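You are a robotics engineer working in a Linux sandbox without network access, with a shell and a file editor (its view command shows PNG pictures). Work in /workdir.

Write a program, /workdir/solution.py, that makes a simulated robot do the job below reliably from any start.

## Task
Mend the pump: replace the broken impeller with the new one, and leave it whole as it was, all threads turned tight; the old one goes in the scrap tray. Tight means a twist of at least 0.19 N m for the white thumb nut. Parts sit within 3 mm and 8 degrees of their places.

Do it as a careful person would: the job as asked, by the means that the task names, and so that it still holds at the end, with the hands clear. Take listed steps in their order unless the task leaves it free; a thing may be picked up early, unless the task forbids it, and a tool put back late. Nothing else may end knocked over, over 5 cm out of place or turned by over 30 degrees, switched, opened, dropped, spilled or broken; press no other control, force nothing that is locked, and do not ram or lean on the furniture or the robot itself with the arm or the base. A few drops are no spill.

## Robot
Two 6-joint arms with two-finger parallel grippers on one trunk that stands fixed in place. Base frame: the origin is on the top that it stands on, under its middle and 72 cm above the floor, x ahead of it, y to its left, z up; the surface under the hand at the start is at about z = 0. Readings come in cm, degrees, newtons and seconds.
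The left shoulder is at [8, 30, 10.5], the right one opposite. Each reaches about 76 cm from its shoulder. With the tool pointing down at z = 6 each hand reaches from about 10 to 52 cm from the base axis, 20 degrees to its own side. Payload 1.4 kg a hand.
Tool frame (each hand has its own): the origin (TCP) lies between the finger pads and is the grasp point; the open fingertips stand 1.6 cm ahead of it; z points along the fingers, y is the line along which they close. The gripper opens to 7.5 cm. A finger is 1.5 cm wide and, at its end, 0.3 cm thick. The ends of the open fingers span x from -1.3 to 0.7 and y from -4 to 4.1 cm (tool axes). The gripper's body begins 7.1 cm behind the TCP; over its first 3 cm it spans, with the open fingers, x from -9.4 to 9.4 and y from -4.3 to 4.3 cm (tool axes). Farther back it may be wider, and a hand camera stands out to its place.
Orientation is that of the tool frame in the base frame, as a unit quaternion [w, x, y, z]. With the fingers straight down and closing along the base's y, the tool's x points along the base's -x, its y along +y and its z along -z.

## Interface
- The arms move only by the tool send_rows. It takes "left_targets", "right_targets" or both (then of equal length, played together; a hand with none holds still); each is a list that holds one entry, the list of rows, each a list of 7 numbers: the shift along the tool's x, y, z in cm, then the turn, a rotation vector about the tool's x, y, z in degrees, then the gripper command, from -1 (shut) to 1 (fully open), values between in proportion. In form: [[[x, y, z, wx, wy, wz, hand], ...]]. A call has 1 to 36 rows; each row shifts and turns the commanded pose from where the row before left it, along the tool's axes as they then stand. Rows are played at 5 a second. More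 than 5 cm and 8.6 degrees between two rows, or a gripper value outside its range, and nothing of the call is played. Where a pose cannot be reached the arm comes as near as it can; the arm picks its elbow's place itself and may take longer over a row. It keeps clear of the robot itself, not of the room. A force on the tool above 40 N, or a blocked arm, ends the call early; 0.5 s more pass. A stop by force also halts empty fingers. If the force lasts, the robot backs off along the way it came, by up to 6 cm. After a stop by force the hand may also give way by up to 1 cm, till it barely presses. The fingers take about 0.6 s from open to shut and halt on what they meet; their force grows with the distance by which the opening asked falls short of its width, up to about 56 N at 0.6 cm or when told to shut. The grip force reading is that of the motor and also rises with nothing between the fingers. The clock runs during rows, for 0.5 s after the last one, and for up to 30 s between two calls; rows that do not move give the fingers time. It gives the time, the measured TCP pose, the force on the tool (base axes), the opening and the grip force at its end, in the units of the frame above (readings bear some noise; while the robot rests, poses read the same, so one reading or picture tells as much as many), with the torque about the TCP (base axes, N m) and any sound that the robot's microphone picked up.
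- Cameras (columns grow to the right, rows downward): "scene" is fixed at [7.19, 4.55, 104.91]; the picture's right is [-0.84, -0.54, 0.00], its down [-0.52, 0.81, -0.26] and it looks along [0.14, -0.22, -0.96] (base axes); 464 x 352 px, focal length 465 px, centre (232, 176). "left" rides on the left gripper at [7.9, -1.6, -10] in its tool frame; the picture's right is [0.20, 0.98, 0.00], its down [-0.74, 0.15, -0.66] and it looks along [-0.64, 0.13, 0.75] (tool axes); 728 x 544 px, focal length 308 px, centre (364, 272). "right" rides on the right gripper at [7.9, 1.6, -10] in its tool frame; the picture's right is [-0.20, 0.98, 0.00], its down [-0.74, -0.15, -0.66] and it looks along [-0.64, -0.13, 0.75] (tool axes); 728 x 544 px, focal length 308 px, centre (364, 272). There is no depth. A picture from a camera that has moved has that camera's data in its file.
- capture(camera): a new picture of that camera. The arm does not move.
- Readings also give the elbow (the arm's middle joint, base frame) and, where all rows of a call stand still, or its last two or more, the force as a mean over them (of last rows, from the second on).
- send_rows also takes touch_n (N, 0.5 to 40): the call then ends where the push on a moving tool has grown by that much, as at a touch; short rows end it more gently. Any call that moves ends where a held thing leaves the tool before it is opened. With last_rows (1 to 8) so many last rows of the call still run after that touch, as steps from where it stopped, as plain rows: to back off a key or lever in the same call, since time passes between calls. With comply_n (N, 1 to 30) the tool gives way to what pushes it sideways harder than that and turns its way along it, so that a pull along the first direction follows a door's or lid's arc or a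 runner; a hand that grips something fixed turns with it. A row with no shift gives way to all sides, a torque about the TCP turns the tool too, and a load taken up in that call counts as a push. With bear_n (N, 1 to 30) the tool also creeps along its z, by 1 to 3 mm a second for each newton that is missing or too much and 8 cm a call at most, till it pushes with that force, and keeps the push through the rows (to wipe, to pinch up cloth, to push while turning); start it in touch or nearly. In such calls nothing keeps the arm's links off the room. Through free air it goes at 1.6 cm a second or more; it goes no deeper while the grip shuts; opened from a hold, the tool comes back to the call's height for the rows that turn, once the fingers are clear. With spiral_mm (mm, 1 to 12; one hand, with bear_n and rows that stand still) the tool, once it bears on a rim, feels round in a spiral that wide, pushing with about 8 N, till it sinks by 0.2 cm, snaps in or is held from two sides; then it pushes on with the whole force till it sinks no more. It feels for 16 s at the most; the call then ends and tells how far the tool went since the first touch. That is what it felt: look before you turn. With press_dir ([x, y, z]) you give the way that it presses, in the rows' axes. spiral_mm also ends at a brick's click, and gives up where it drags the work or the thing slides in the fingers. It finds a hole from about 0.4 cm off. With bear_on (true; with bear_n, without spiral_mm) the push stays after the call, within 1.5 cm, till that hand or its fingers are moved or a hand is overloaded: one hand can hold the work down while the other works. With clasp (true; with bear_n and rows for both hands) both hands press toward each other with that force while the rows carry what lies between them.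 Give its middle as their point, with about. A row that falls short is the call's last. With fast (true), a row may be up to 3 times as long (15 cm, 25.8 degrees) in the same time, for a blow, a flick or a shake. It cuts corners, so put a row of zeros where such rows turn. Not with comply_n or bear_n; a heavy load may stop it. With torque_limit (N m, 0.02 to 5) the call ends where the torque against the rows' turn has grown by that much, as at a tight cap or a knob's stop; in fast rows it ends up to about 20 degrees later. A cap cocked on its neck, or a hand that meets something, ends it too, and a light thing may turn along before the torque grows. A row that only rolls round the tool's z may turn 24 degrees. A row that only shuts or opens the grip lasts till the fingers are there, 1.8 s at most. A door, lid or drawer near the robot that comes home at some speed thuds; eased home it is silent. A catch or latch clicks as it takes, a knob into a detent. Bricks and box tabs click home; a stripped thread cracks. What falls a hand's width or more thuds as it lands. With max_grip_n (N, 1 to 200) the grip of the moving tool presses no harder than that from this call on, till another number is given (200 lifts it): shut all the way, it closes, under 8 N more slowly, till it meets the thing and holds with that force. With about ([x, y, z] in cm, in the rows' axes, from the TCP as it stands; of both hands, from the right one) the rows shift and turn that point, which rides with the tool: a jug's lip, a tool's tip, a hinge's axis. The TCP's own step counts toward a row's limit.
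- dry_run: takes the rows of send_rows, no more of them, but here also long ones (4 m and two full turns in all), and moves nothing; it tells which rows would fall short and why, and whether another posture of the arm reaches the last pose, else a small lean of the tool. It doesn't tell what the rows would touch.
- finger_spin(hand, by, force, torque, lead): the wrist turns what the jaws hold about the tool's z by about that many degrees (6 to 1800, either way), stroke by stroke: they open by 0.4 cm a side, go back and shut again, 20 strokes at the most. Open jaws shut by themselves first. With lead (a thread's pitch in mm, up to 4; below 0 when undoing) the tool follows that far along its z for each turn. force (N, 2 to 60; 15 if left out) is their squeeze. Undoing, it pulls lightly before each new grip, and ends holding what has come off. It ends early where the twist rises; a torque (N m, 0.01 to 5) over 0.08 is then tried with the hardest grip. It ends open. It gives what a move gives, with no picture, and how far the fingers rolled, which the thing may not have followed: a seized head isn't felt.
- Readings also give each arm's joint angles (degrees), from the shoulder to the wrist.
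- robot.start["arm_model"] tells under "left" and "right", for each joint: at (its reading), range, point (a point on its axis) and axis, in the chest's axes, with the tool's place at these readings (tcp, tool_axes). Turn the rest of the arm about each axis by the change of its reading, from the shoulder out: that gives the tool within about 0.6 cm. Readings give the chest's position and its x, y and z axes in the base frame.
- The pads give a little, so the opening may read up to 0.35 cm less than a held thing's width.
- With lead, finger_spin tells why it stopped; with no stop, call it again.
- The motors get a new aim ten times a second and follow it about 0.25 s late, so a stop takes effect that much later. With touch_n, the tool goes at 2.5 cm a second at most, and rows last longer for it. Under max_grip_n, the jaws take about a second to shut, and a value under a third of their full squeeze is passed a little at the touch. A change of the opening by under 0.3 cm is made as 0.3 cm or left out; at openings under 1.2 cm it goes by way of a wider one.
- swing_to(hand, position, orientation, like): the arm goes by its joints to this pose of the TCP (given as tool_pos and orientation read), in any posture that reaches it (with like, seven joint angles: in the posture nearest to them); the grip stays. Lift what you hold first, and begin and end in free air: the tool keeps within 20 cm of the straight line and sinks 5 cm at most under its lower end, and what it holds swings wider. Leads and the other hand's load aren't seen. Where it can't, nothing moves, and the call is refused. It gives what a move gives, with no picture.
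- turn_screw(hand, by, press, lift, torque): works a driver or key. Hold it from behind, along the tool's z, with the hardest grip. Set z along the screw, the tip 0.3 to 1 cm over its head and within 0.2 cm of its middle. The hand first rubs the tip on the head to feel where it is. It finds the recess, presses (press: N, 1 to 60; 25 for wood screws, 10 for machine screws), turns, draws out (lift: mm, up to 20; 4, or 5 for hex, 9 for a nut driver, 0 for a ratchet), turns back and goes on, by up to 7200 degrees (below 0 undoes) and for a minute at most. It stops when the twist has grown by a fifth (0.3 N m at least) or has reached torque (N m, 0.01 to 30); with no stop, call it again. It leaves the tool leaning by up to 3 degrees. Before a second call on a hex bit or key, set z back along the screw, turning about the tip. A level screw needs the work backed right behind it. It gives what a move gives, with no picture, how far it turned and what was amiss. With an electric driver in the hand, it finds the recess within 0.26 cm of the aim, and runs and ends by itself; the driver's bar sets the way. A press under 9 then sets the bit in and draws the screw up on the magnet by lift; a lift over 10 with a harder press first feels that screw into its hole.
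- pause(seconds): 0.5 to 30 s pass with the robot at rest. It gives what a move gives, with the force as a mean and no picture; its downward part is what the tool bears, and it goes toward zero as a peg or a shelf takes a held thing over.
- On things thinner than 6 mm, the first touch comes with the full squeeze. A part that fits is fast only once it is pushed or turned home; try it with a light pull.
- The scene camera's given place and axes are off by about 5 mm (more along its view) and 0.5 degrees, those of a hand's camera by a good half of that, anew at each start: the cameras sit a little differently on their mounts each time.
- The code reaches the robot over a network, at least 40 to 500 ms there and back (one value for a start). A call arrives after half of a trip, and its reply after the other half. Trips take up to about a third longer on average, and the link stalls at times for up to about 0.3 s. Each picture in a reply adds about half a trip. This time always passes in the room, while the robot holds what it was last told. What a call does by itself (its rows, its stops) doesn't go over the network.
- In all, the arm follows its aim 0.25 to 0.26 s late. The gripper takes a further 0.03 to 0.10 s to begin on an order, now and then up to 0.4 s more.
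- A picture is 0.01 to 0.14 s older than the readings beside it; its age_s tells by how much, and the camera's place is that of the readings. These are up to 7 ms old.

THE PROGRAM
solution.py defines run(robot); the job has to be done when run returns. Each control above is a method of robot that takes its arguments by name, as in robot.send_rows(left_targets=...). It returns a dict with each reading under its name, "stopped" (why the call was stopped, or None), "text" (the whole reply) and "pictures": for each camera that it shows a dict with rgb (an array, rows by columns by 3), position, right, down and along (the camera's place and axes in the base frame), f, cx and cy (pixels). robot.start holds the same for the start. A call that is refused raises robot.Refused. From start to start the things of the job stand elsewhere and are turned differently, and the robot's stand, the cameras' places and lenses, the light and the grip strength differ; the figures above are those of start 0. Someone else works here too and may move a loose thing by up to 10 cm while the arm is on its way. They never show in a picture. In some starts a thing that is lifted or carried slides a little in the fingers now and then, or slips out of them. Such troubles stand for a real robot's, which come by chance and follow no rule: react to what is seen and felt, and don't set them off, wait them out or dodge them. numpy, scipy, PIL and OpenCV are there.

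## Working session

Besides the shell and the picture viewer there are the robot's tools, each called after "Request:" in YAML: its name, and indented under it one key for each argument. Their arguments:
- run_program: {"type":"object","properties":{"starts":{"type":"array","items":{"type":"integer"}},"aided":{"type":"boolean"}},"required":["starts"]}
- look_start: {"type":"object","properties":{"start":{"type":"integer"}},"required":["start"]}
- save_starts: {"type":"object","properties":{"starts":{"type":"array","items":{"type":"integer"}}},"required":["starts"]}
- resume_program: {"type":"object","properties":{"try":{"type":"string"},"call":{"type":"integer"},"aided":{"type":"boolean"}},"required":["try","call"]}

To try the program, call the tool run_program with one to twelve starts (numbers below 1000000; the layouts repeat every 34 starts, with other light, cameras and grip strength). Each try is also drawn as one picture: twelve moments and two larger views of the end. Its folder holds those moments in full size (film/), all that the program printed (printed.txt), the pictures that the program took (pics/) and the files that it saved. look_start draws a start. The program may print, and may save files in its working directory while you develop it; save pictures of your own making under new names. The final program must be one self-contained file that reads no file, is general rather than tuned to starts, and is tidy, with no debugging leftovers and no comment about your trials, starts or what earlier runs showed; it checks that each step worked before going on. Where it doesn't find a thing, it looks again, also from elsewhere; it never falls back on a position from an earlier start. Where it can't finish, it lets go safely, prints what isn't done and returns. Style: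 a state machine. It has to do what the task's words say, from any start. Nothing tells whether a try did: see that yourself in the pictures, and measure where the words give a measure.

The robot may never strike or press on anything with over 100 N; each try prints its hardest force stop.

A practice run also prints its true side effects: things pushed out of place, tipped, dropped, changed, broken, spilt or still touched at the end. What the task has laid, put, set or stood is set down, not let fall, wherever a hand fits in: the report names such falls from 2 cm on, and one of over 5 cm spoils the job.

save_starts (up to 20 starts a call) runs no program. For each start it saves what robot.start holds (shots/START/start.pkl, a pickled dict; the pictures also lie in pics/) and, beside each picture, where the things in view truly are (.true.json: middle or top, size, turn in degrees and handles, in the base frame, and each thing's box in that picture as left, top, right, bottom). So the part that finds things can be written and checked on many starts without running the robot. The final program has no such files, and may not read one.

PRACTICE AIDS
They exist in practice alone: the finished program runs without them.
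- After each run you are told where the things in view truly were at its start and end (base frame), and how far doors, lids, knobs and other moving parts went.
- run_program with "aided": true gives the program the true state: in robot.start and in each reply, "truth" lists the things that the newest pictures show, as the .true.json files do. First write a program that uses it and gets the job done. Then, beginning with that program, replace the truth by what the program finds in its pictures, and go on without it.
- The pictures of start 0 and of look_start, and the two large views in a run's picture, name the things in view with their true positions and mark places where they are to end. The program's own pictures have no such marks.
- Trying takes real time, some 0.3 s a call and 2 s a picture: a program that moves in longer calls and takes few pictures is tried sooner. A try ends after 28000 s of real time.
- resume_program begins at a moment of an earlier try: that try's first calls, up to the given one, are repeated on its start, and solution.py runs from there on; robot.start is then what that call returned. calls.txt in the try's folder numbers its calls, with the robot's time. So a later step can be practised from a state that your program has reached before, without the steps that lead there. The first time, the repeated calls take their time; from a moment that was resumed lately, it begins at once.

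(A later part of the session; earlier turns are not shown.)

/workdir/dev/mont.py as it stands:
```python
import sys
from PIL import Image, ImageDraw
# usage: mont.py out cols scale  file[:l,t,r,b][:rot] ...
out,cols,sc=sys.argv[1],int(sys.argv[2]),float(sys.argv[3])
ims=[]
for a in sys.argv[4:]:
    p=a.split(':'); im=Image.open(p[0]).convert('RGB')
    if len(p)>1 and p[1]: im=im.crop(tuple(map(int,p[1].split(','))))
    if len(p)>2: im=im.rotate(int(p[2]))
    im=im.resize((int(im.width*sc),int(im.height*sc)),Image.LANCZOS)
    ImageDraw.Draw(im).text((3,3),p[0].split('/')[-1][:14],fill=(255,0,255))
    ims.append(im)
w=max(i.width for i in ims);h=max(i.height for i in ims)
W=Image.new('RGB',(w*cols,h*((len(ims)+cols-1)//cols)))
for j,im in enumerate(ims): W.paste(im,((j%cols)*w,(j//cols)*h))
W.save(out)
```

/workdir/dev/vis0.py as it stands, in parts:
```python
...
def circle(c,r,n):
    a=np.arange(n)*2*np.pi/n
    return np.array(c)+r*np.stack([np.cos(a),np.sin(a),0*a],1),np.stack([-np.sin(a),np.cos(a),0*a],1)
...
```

Request:
run_program:
  starts: [2,3,18,7]
  aided: true

```text
start 2: the program ran to its end; ended at 463 s after 173 calls; force stops 0; side effects: none; picture: runs/015_start2/film.png
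truly, at the start (base frame, cm): drain pump body middle [14.9, 2.3, 5.2], turned -85.0 degrees; new impeller middle [23.6, 34.0, 1.9], turned -91.0 degrees; grey pump cover middle [16.0, 2.4, 10.0], turned -85.0 degrees; orange shaft cap middle [14.9, 2.3, 10.3], turned -85.0 degrees; white thumb nut middle [20.3, 2.7, 9.2], turned -85.0 degrees; white thumb nut middle [11.8, 6.7, 9.2], turned -85.0 degrees; white thumb nut middle [12.6, -2.6, 9.2], turned -85.0 degrees; scrap tray top [25.0, -21.9, 0.4], turned -102.0 degrees; scrap tray middle [25.0, -21.9, 1.3], turned -102.0 degrees; blue spares tray middle [23.6, 34.0, 0.6], turned -91.0 degrees; pump leaflet middle [57.6, 4.4, 13.3], turned -99.0 degrees
truly, at the end (base frame, cm): drain pump body middle [14.9, 2.2, 5.2], turned -85.0 degrees; new impeller middle [23.6, 34.0, 1.9], turned -91.0 degrees; grey pump cover middle [31.9, 15.1, 2.1], turned -46.0 degrees; orange shaft cap middle [38.6, 3.7, 0.8], turned -52.0 degrees; white thumb nut middle [13.1, -12.8, 0.8], turned -112.0 degrees; white thumb nut middle [28.1, -7.9, 0.8], turned -117.0 degrees; white thumb nut middle [37.5, 24.7, 0.8], turned 38.0 degrees; broken impeller middle [29.5, 0.8, 1.5], turned -89.0 degrees; scrap tray top [25.0, -21.9, 0.4], turned -102.0 degrees; blue spares tray middle [23.6, 34.0, 0.6], turned -91.0 degrees; scrap tray middle [25.0, -21.9, 1.3], turned -102.0 degrees; pump leaflet middle [57.6, 4.4, 13.3], turned -99.0 degrees
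scrap_old_impeller: the left arm was stopped: stopped in row 26 (left hand): the arm was blocked (forearm on something outside); the commanded pose is now the measured one
Not done: scrap_old_impeller

start 3: the program ran to its end; ended at 7 s after 2 calls; force stops 0; side effects: none; picture: runs/015_start3/film.png
truly, at the start (base frame, cm): drain pump body middle [26.7, -6.6, 5.2], turned -101.0 degrees; new impeller middle [23.9, 23.7, 1.9], turned -91.0 degrees; grey pump cover middle [27.8, -6.8, 10.0], turned -101.0 degrees; orange shaft cap middle [26.7, -6.6, 10.3], turned -101.0 degrees; white thumb nut middle [32.0, -7.6, 9.2], turned -101.0 degrees; white thumb nut middle [24.9, -1.5, 9.2], turned -101.0 degrees; white thumb nut middle [23.2, -10.7, 9.2], turned -101.0 degrees; scrap tray top [22.9, -29.5, 0.4], turned -77.0 degrees; blue spares tray middle [23.9, 23.7, 0.6], turned -91.0 degrees; scrap tray middle [22.9, -29.5, 1.3], turned -77.0 degrees; pump leaflet middle [58.4, -3.6, 13.3], turned -92.0 degrees
truly, at the end (base frame, cm): drain pump body middle [26.7, -6.6, 5.2], turned -101.0 degrees; new impeller middle [23.9, 23.7, 1.9], turned -91.0 degrees; grey pump cover middle [27.8, -6.8, 10.0], turned -101.0 degrees; orange shaft cap middle [26.7, -6.6, 10.3], turned -101.0 degrees; white thumb nut middle [32.0, -7.6, 9.2], turned -101.0 degrees; white thumb nut middle [24.9, -1.5, 9.2], turned -101.0 degrees; white thumb nut middle [23.2, -10.7, 9.2], turned -101.0 degrees; scrap tray top [22.9, -29.5, 0.4], turned -77.0 degrees; blue spares tray middle [23.9, 23.7, 0.6], turned -91.0 degrees; scrap tray middle [22.9, -29.5, 1.3], turned -77.0 degrees; pump leaflet middle [58.4, -3.6, 13.3], turned -92.0 degrees
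get_ready: the left arm was stopped: stopped in row 5 (left hand): the arm was blocked (forearm on something outside); the commanded pose is now the measured one
Not done: get_ready

start 18: the program ran to its end; ended at 7 s after 2 calls; force stops 0; side effects: none; picture: runs/015_start18/film.png
truly, at the start (base frame, cm): drain pump body middle [32.5, -6.5, 5.2], turned -49.0 degrees; new impeller middle [24.6, 17.9, 1.9], turned -90.0 degrees; grey pump cover middle [33.4, -5.8, 10.0], turned -49.0 degrees; orange shaft cap middle [32.5, -6.5, 10.3], turned -49.0 degrees; white thumb nut middle [36.6, -2.9, 9.2], turned -49.0 degrees; white thumb nut middle [27.4, -4.7, 9.2], turned -49.0 degrees; white thumb nut middle [33.5, -11.8, 9.2], turned -49.0 degrees; scrap tray top [23.5, -34.9, 0.4], turned -74.0 degrees; blue spares tray middle [24.6, 17.9, 0.6], turned -90.0 degrees; scrap tray middle [23.5, -34.9, 1.3], turned -74.0 degrees; pump leaflet middle [57.5, -8.0, 13.3], turned -88.0 degrees
truly, at the end (base frame, cm): drain pump body middle [32.5, -6.5, 5.2], turned -49.0 degrees; new impeller middle [24.6, 17.9, 1.9], turned -90.0 degrees; grey pump cover middle [33.4, -5.8, 10.0], turned -49.0 degrees; orange shaft cap middle [32.5, -6.5, 10.3], turned -49.0 degrees; white thumb nut middle [36.6, -2.9, 9.2], turned -49.0 degrees; white thumb nut middle [27.4, -4.7, 9.2], turned -49.0 degrees; white thumb nut middle [33.5, -11.8, 9.2], turned -49.0 degrees; scrap tray top [23.5, -34.9, 0.4], turned -74.0 degrees; blue spares tray middle [24.6, 17.9, 0.6], turned -90.0 degrees; scrap tray middle [23.5, -34.9, 1.3], turned -74.0 degrees; pump leaflet middle [57.5, -8.0, 13.3], turned -88.0 degrees
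get_ready: the left arm was stopped: stopped in row 5 (left hand): the arm was blocked; the commanded pose is now the measured one
Not done: get_ready

start 7: the program ran to its end; ended at 11 s after 3 calls; force stops 0; side effects: none; picture: runs/015_start7/film.png
truly, at the start (base frame, cm): drain pump body middle [29.8, -14.3, 5.2], turned -126.0 degrees; new impeller middle [23.8, 13.0, 1.9], turned -92.0 degrees; grey pump cover middle [30.7, -14.9, 10.0], turned -126.0 degrees; orange shaft cap middle [29.8, -14.3, 10.3], turned -126.0 degrees; white thumb nut middle [34.2, -17.5, 9.2], turned -126.0 degrees; white thumb nut middle [30.4, -8.9, 9.2], turned -126.0 degrees; white thumb nut middle [24.9, -16.4, 9.2], turned -126.0 degrees; blue spares tray middle [23.8, 13.0, 0.6], turned -92.0 degrees; scrap tray middle [25.5, -38.6, 1.3], turned -74.0 degrees; pump leaflet middle [56.5, -11.7, 13.3], turned -78.0 degrees
truly, at the end (base frame, cm): drain pump body middle [29.8, -14.3, 5.2], turned -126.0 degrees; new impeller middle [23.8, 13.0, 1.9], turned -92.0 degrees; grey pump cover middle [30.7, -14.9, 10.0], turned -126.0 degrees; orange shaft cap middle [29.8, -14.3, 10.3], turned -126.0 degrees; white thumb nut middle [34.2, -17.5, 9.2], turned -126.0 degrees; white thumb nut middle [30.4, -8.9, 9.2], turned -126.0 degrees; white thumb nut middle [24.9, -16.4, 9.2], turned -126.0 degrees; scrap tray top [25.5, -38.6, 0.4], turned -74.0 degrees; scrap tray middle [25.5, -38.6, 1.3], turned -74.0 degrees; blue spares tray middle [23.8, 13.0, 0.6], turned -92.0 degrees; pump leaflet middle [56.5, -11.7, 13.3], turned -78.0 degrees
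survey: the left arm was stopped: stopped in row 5 (left hand): the arm was blocked; the commanded pose is now the measured one
Not done: survey
```

```bash
cd /workdir; ls runs/015_start3 runs/015_start3/film; cat runs/015_start3/log.txt; cat runs/015_start3/calls.txt; ls runs/015_start2/film
```

```text
runs/015_start3:
calls.txt
film
film.png
log.txt
pics
printed.txt
solution.py
state_000_survey.pk
state_001_get_ready.pk

runs/015_start3/film:
00_0s.png
01_0s.png
02_0s.png
03_0s.png
04_0s.png
05_0s.png
06_7s.png
07_7s.png
08_7s.png
09_7s.png
10_7s.png
11_7s.png
== survey #0 t=0.0
  #1 scene pump (0.77, '(26.81 -6.05 -0.13 | 0.0 -0.2 -100.2)')
  #1 scene leaflet (0.89, '(48.83 -1.83 0.17 | -0.2 0.2 -1.8)')
  #1 scrap tray (np.float32(0.91), 0.84, '(22.73 -28.78 0.00 | 0.1 -0.0 14.2)')
  #1 spares tray (np.float32(0.83), 0.89, '(23.86 24.37 -0.05 | 0.0 0.1 -0.9)')
== get_ready #1 t=0.0
get_ready: the left arm was stopped: stopped in row 5 (left hand): the arm was blocked (forearm on something outside); the commanded pose is now the measured one
Not done: get_ready
1 0.1 s capture
2 6.8 s send_rows
00_0s.png
01_26s.png
02_46s.png
03_71s.png
04_96s.png
05_127s.png
06_151s.png
07_197s.png
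08_251s.png
09_324s.png
10_390s.png
11_463s.png
```

View /workdir/runs/015_start2/film.png

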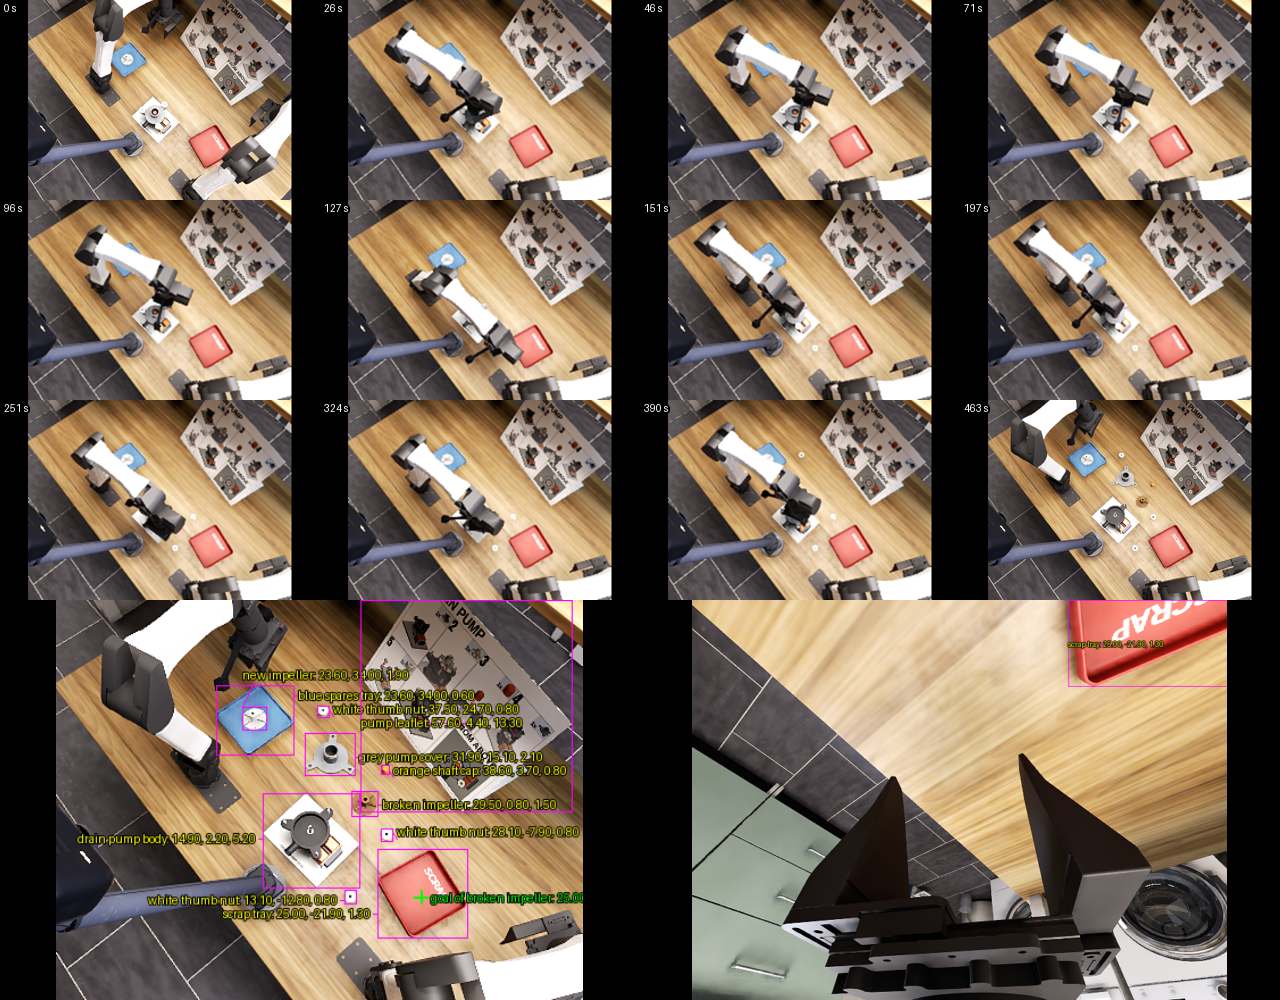

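```bash
cd /workdir; python3 dev/mont.py /tmp/m.png 4 1 shots/17/pics/000_scene.png shots/26/pics/000_scene.png shots/8/pics/000_scene.png shots/30/pics/000_scene.png runs/015_start3/film/11_7s.png runs/015_start18/film/11_7s.png runs/015_start7/film/11_*.png runs/015_start2/film/11_463s.png; python3 dev/mont.py /tmp/s.png 3 .85 shots/17/pics/000_right.png shots/3/pics/000_right.png shots/0/pics/000_right.png shots/17/pics/000_left.png shots/3/pics/000_left.png shots/0/pics/000_left.png; python3 - <<'E'
import pickle,json,numpy as np
for i in range(36):
    s=pickle.load(open(f'/workdir/shots/{i}/start.pkl','rb'))
    T={t['name']:t for c in ('left','right','scene') for t in json.load(open(f'/workdir/shots/{i}/pics/000_{c}.true.json'))['things'] if 'centre' in t}
    print(i,s['left_tool_pos'],s['left_orientation'][0],s['left_elbow'],T['pump leaflet']['centre'][:2],T['pump leaflet']['yaw'],T['blue spares tray']['centre'][:2],np.round(s['pictures']['scene']['position']))
E
```

```text
0 [39.6, 29.99, 10.8] 0.474 [-2.2, 30.01, 34.79] [58.2, -14.3] -92.0 [24.2, 13.2] [  7.   5. 105.]
1 [30.14, 24.12, 13.68] 0.003 [9.7, 29.31, 36.79] [59.7, -2.0] -88.0 [24.4, 23.9] [  2.   1. 102.]
2 [39.93, 29.67, 13.0] 0.003 [19.09, 29.91, 34.5] [57.6, 4.4] -99.0 [23.6, 34.0] [ -0. -19.  99.]
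3 [30.1, 24.06, 12.98] 0.003 [9.59, 29.29, 36.8] [58.4, -3.6] -92.0 [23.9, 23.7] [-4.  4. 96.]
4 [30.49, 29.66, 12.62] 0.473 [-12.19, 30.2, 27.48] [57.5, -15.8] -86.0 [25.8, 14.2] [ 0. 47. 86.]
5 [30.09, 24.14, 13.84] 0.002 [9.67, 29.3, 36.81] [56.8, -3.5] -97.0 [25.6, 22.2] [-2.  5. 99.]
6 [30.16, 24.13, 13.0] 0.004 [9.68, 29.3, 36.81] [59.7, -5.5] -96.0 [24.9, 22.0] [ 4. -7. 99.]
7 [30.5, 29.65, 12.62] 0.472 [-12.21, 30.21, 27.51] [56.5, -11.7] -78.0 [23.8, 13.0] [ -1.  -7. 103.]
8 [40.01, 29.59, 11.43] 0.005 [19.01, 29.88, 34.51] [59.7, 16.6] -86.0 [25.7, 44.4] [-15. -40.  79.]
9 [30.08, 24.12, 14.45] 0.002 [9.7, 29.2, 36.79] [58.3, -4.8] -93.0 [25.1, 22.3] [  6. -35.  99.]
10 [30.15, 24.13, 12.99] 0.003 [9.71, 29.31, 36.78] [56.7, -4.2] -97.0 [24.0, 22.6] [  3.   3. 100.]
11 [30.47, 29.66, 12.59] 0.472 [-12.19, 30.2, 27.49] [57.0, -15.4] -96.0 [23.9, 13.0] [  5. -13. 107.]
12 [30.54, 29.7, 13.15] 0.473 [-12.21, 30.22, 27.51] [56.5, -14.6] -84.0 [24.9, 13.6] [-2. 42. 87.]
13 [30.49, 29.62, 12.57] 0.473 [-12.2, 30.2, 27.49] [56.2, -12.2] -95.0 [25.7, 13.4] [  4.   0. 106.]
14 [30.13, 24.08, 12.98] 0.003 [9.62, 29.3, 36.8] [57.8, -2.7] -83.0 [24.7, 23.0] [ 6. -5. 99.]
15 [30.58, 29.66, 13.32] 0.475 [-12.21, 30.19, 27.49] [58.6, -15.3] -86.0 [26.0, 13.8] [-4. 36. 90.]
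16 [30.49, 29.65, 12.61] 0.473 [-12.2, 30.22, 27.52] [57.0, -14.8] -101.0 [25.5, 13.7] [-25.  -3. 133.]
17 [39.97, 29.67, 13.2] 0.004 [19.09, 29.89, 34.48] [59.4, 13.9] -94.0 [25.7, 44.4] [-18.   3. 133.]
18 [30.51, 29.68, 12.64] 0.473 [-12.2, 30.19, 27.49] [57.5, -8.0] -88.0 [24.6, 17.9] [  6.  12. 102.]
19 [30.48, 29.67, 12.66] 0.473 [-12.2, 30.2, 27.5] [58.3, -11.9] -95.0 [24.4, 14.2] [-6. 36. 89.]
20 [30.55, 29.68, 12.69] 0.473 [-12.19, 30.2, 27.51] [56.6, -8.6] -94.0 [23.9, 18.1] [-13. -32. 133.]
21 [30.59, 29.68, 13.45] 0.475 [-12.09, 30.19, 27.6] [57.7, -13.9] -92.0 [23.8, 13.9] [ -1.  -7. 107.]
22 [39.95, 29.59, 12.68] 0.004 [18.99, 29.88, 34.49] [56.2, -0.7] -94.0 [26.1, 27.1] [-21. -34.  81.]
23 [30.48, 29.64, 13.0] 0.473 [-12.19, 30.21, 27.49] [56.0, -7.1] -83.0 [26.1, 19.2] [ -3. -14. 101.]
24 [30.1, 24.15, 12.98] 0.003 [9.61, 29.28, 36.8] [58.7, -5.4] -89.0 [25.8, 24.1] [  9.   2. 100.]
25 [30.5, 29.65, 12.68] 0.473 [-12.21, 30.21, 27.39] [59.7, -13.1] -94.0 [24.1, 13.9] [  7.   2. 106.]
26 [39.97, 29.6, 13.04] 0.004 [19.11, 29.9, 34.49] [52.7, 10.4] -89.0 [20.1, 37.7] [-14.  13. 103.]
27 [30.1, 24.17, 12.98] 0.003 [9.68, 29.3, 36.79] [59.2, -4.9] -90.0 [26.2, 24.4] [-3. 14. 96.]
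28 [30.09, 24.11, 13.75] 0.003 [9.72, 29.31, 36.78] [59.6, -4.2] -92.0 [25.5, 24.4] [ 11.   2. 101.]
29 [30.07, 24.14, 12.96] 0.002 [9.58, 29.31, 36.81] [57.3, -5.1] -90.0 [23.4, 23.0] [  5.  -2. 102.]
30 [39.92, 29.62, 13.02] 0.003 [19.11, 29.91, 34.5] [57.4, 14.1] -92.0 [23.7, 43.4] [ -8.  13. 100.]
31 [30.11, 24.19, 12.99] 0.003 [9.61, 29.3, 36.78] [58.4, -5.2] -85.0 [25.2, 23.3] [  7.  -1. 100.]
32 [30.52, 29.67, 12.54] 0.472 [-12.19, 30.19, 27.5] [58.6, -13.4] -87.0 [25.3, 14.6] [ -9. -12. 105.]
33 [30.48, 29.65, 12.6] 0.472 [-12.2, 30.2, 27.51] [56.5, -13.6] -95.0 [23.3, 13.3] [  4.  -5. 106.]
34 [39.59, 29.84, 10.78] 0.474 [-2.22, 30.01, 34.8] [58.2, -14.3] -92.0 [24.2, 13.2] [-4. 48. 82.]
35 [30.13, 24.14, 13.67] 0.003 [9.71, 29.31, 36.8] [59.7, -2.0] -88.0 [24.4, 23.9] [  6.  -3. 103.]
```

View /tmp/m.png

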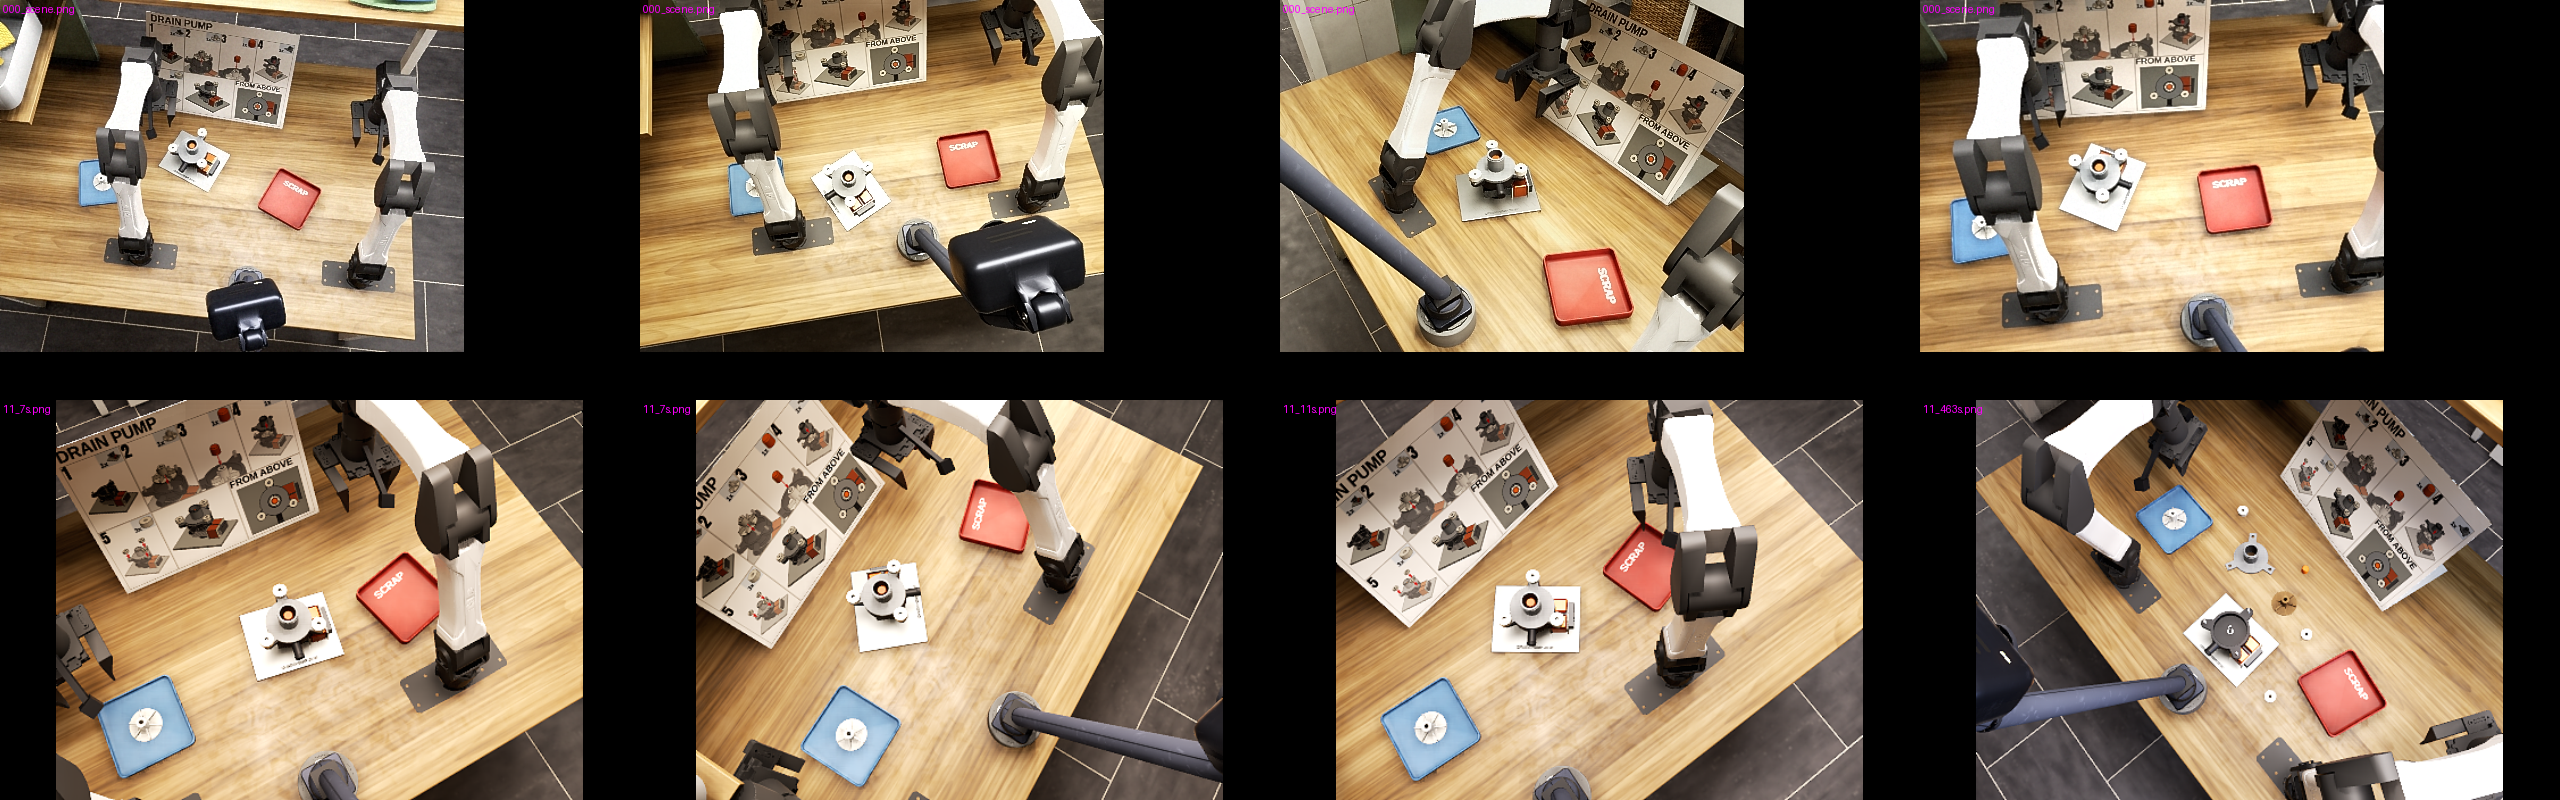

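View /tmp/s.png

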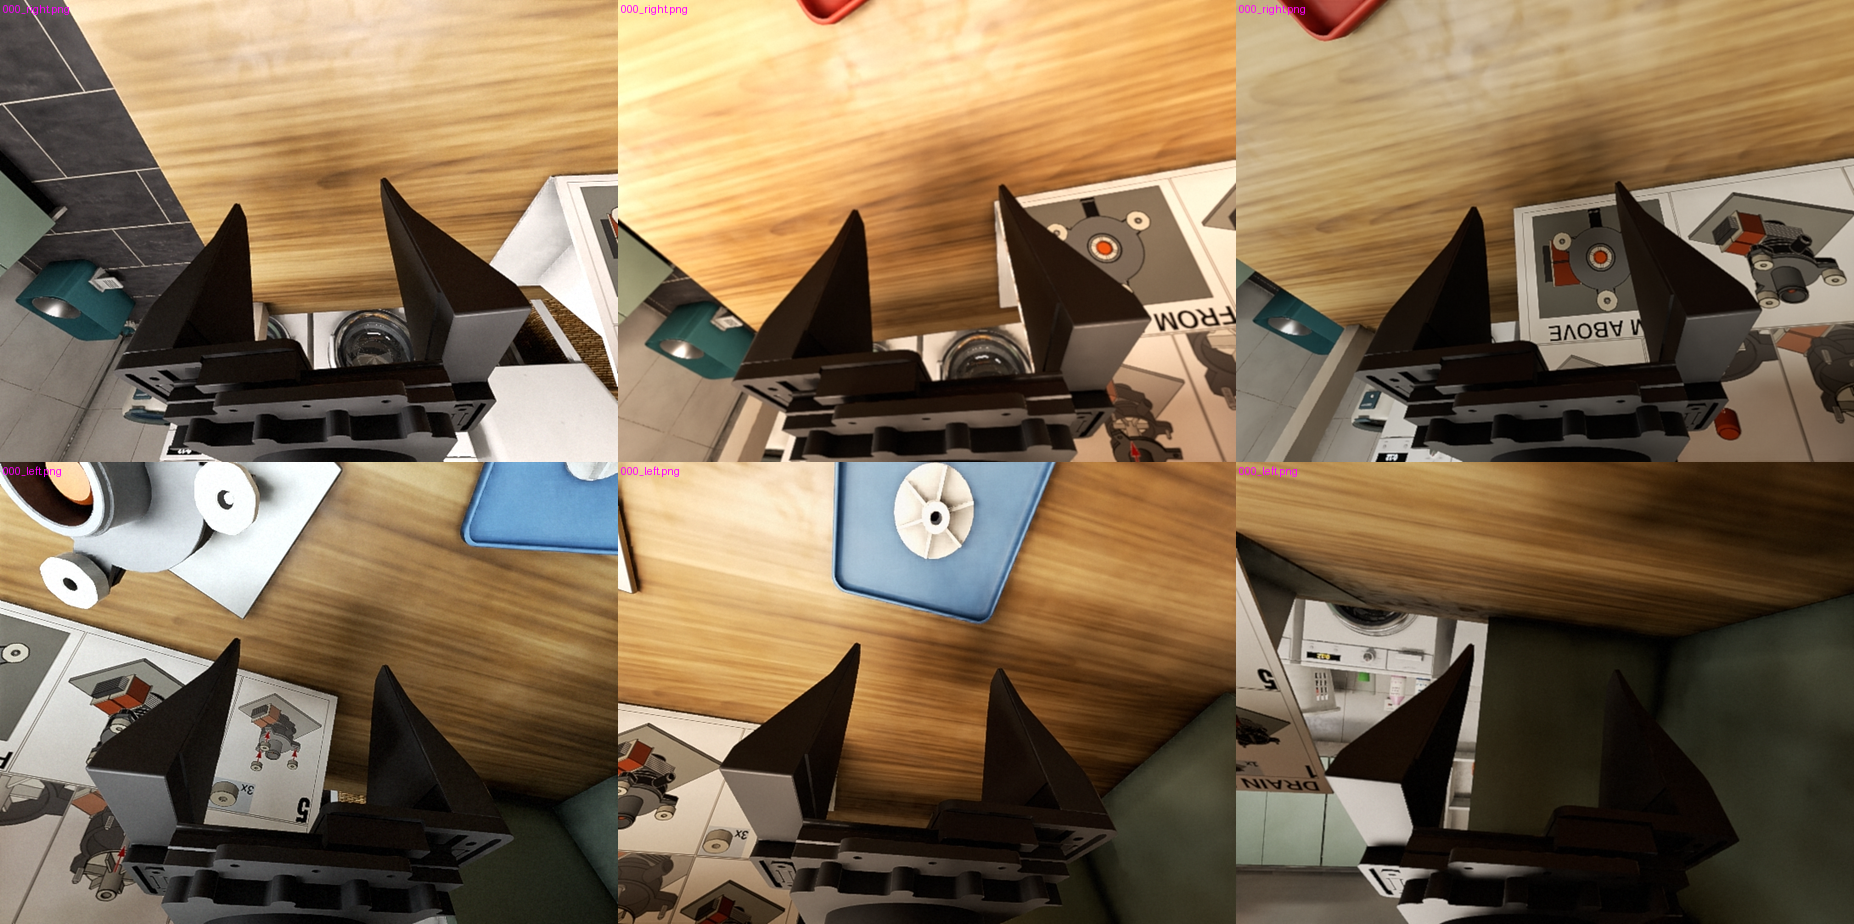

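Request:
save_starts:
  starts: [51,85,119,153,187,68,102,136,170,204,37,71,105,139,173,60,94,128,52,86]

```text
shots/51: start.pkl, pics/000_scene.true.json, pics/000_right.true.json, pics/000_left.true.json
shots/85: start.pkl, pics/000_scene.true.json, pics/000_right.true.json, pics/000_left.true.json
shots/119: start.pkl, pics/000_scene.true.json, pics/000_right.true.json, pics/000_left.true.json
shots/153: start.pkl, pics/000_scene.true.json, pics/000_right.true.json, pics/000_left.true.json
shots/187: start.pkl, pics/000_scene.true.json, pics/000_right.true.json, pics/000_left.true.json
shots/68: start.pkl, pics/000_scene.true.json, pics/000_right.true.json, pics/000_left.true.json
shots/102: start.pkl, pics/000_scene.true.json, pics/000_right.true.json, pics/000_left.true.json
shots/136: start.pkl, pics/000_scene.true.json, pics/000_right.true.json, pics/000_left.true.json
shots/170: start.pkl, pics/000_scene.true.json, pics/000_right.true.json, pics/000_left.true.json
shots/204: start.pkl, pics/000_scene.true.json, pics/000_right.true.json, pics/000_left.true.json
shots/37: start.pkl, pics/000_scene.true.json, pics/000_right.true.json, pics/000_left.true.json
shots/71: start.pkl, pics/000_scene.true.json, pics/000_right.true.json, pics/000_left.true.json
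shots/105: start.pkl, pics/000_scene.true.json, pics/000_right.true.json, pics/000_left.true.json
shots/139: start.pkl, pics/000_scene.true.json, pics/000_right.true.json, pics/000_left.true.json
shots/173: start.pkl, pics/000_scene.true.json, pics/000_right.true.json, pics/000_left.true.json
shots/60: start.pkl, pics/000_scene.true.json, pics/000_right.true.json, pics/000_left.true.json
shots/94: start.pkl, pics/000_scene.true.json, pics/000_right.true.json, pics/000_left.true.json
shots/128: start.pkl, pics/000_scene.true.json, pics/000_right.true.json, pics/000_left.true.json
shots/52: start.pkl, pics/000_scene.true.json, pics/000_right.true.json, pics/000_left.true.json
shots/86: start.pkl, pics/000_scene.true.json, pics/000_right.true.json, pics/000_left.true.json
```

```bash
cd /workdir
python3 dev/mont.py /tmp/m.png 5 .8 $(for i in 17 51 85 119 153 187 68 102 136 170 204 37 71 105 139 173 60 94 128 52; do echo shots/$i/pics/000_scene.png; done)
```

```text
(no output)
```

View /tmp/m.png

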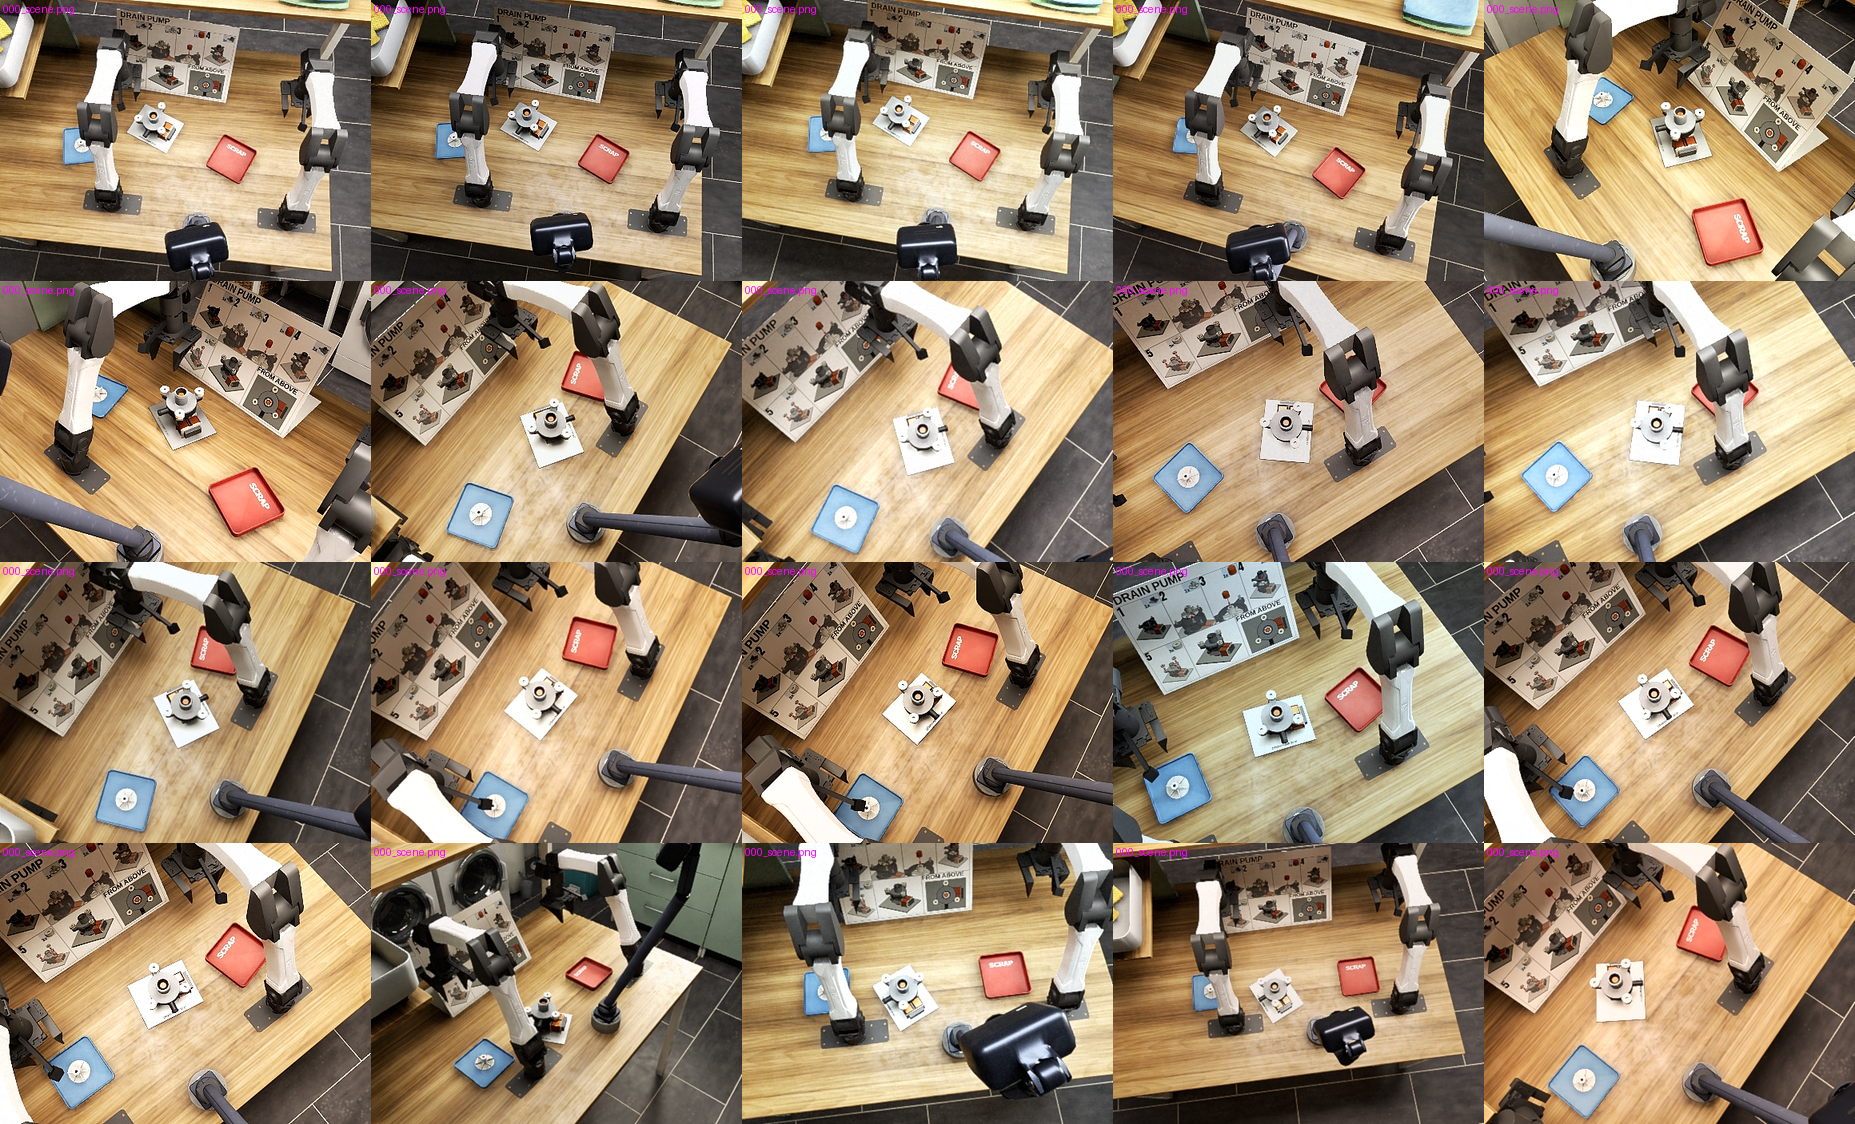

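```bash
cd /workdir; python3 - <<'E'
import cv2,numpy as np
ims=[]
for i,(x0,y0) in ((17,(0,0)),(119,(0,0)),(51,(0,0)),(60,(0,70)),(128,(0,0)),(26,(0,0)),(68,(0,192)),(204,(0,192))):
    im=cv2.imread(f'shots/{i}/pics/000_scene.png')[y0:y0+160,x0:x0+120]; im=cv2.resize(im,None,fx=4,fy=4,interpolation=cv2.INTER_CUBIC); im=(255*(im/255.)**.7).astype(np.uint8)
    for x in range(0,120,20):
        for y in range(-(y0%20),160,20): cv2.circle(im,(x*4+2,y*4+2),2,(255,0,255),-1)
    cv2.putText(im,f'{i} y0={y0}',(250,20),0,.7,(0,255,0),2); ims.append(im)
cv2.imwrite('/tmp/m.png',np.vstack([np.hstack(ims[:4]),np.hstack(ims[4:])]))
E
```

```text
(no output)
```

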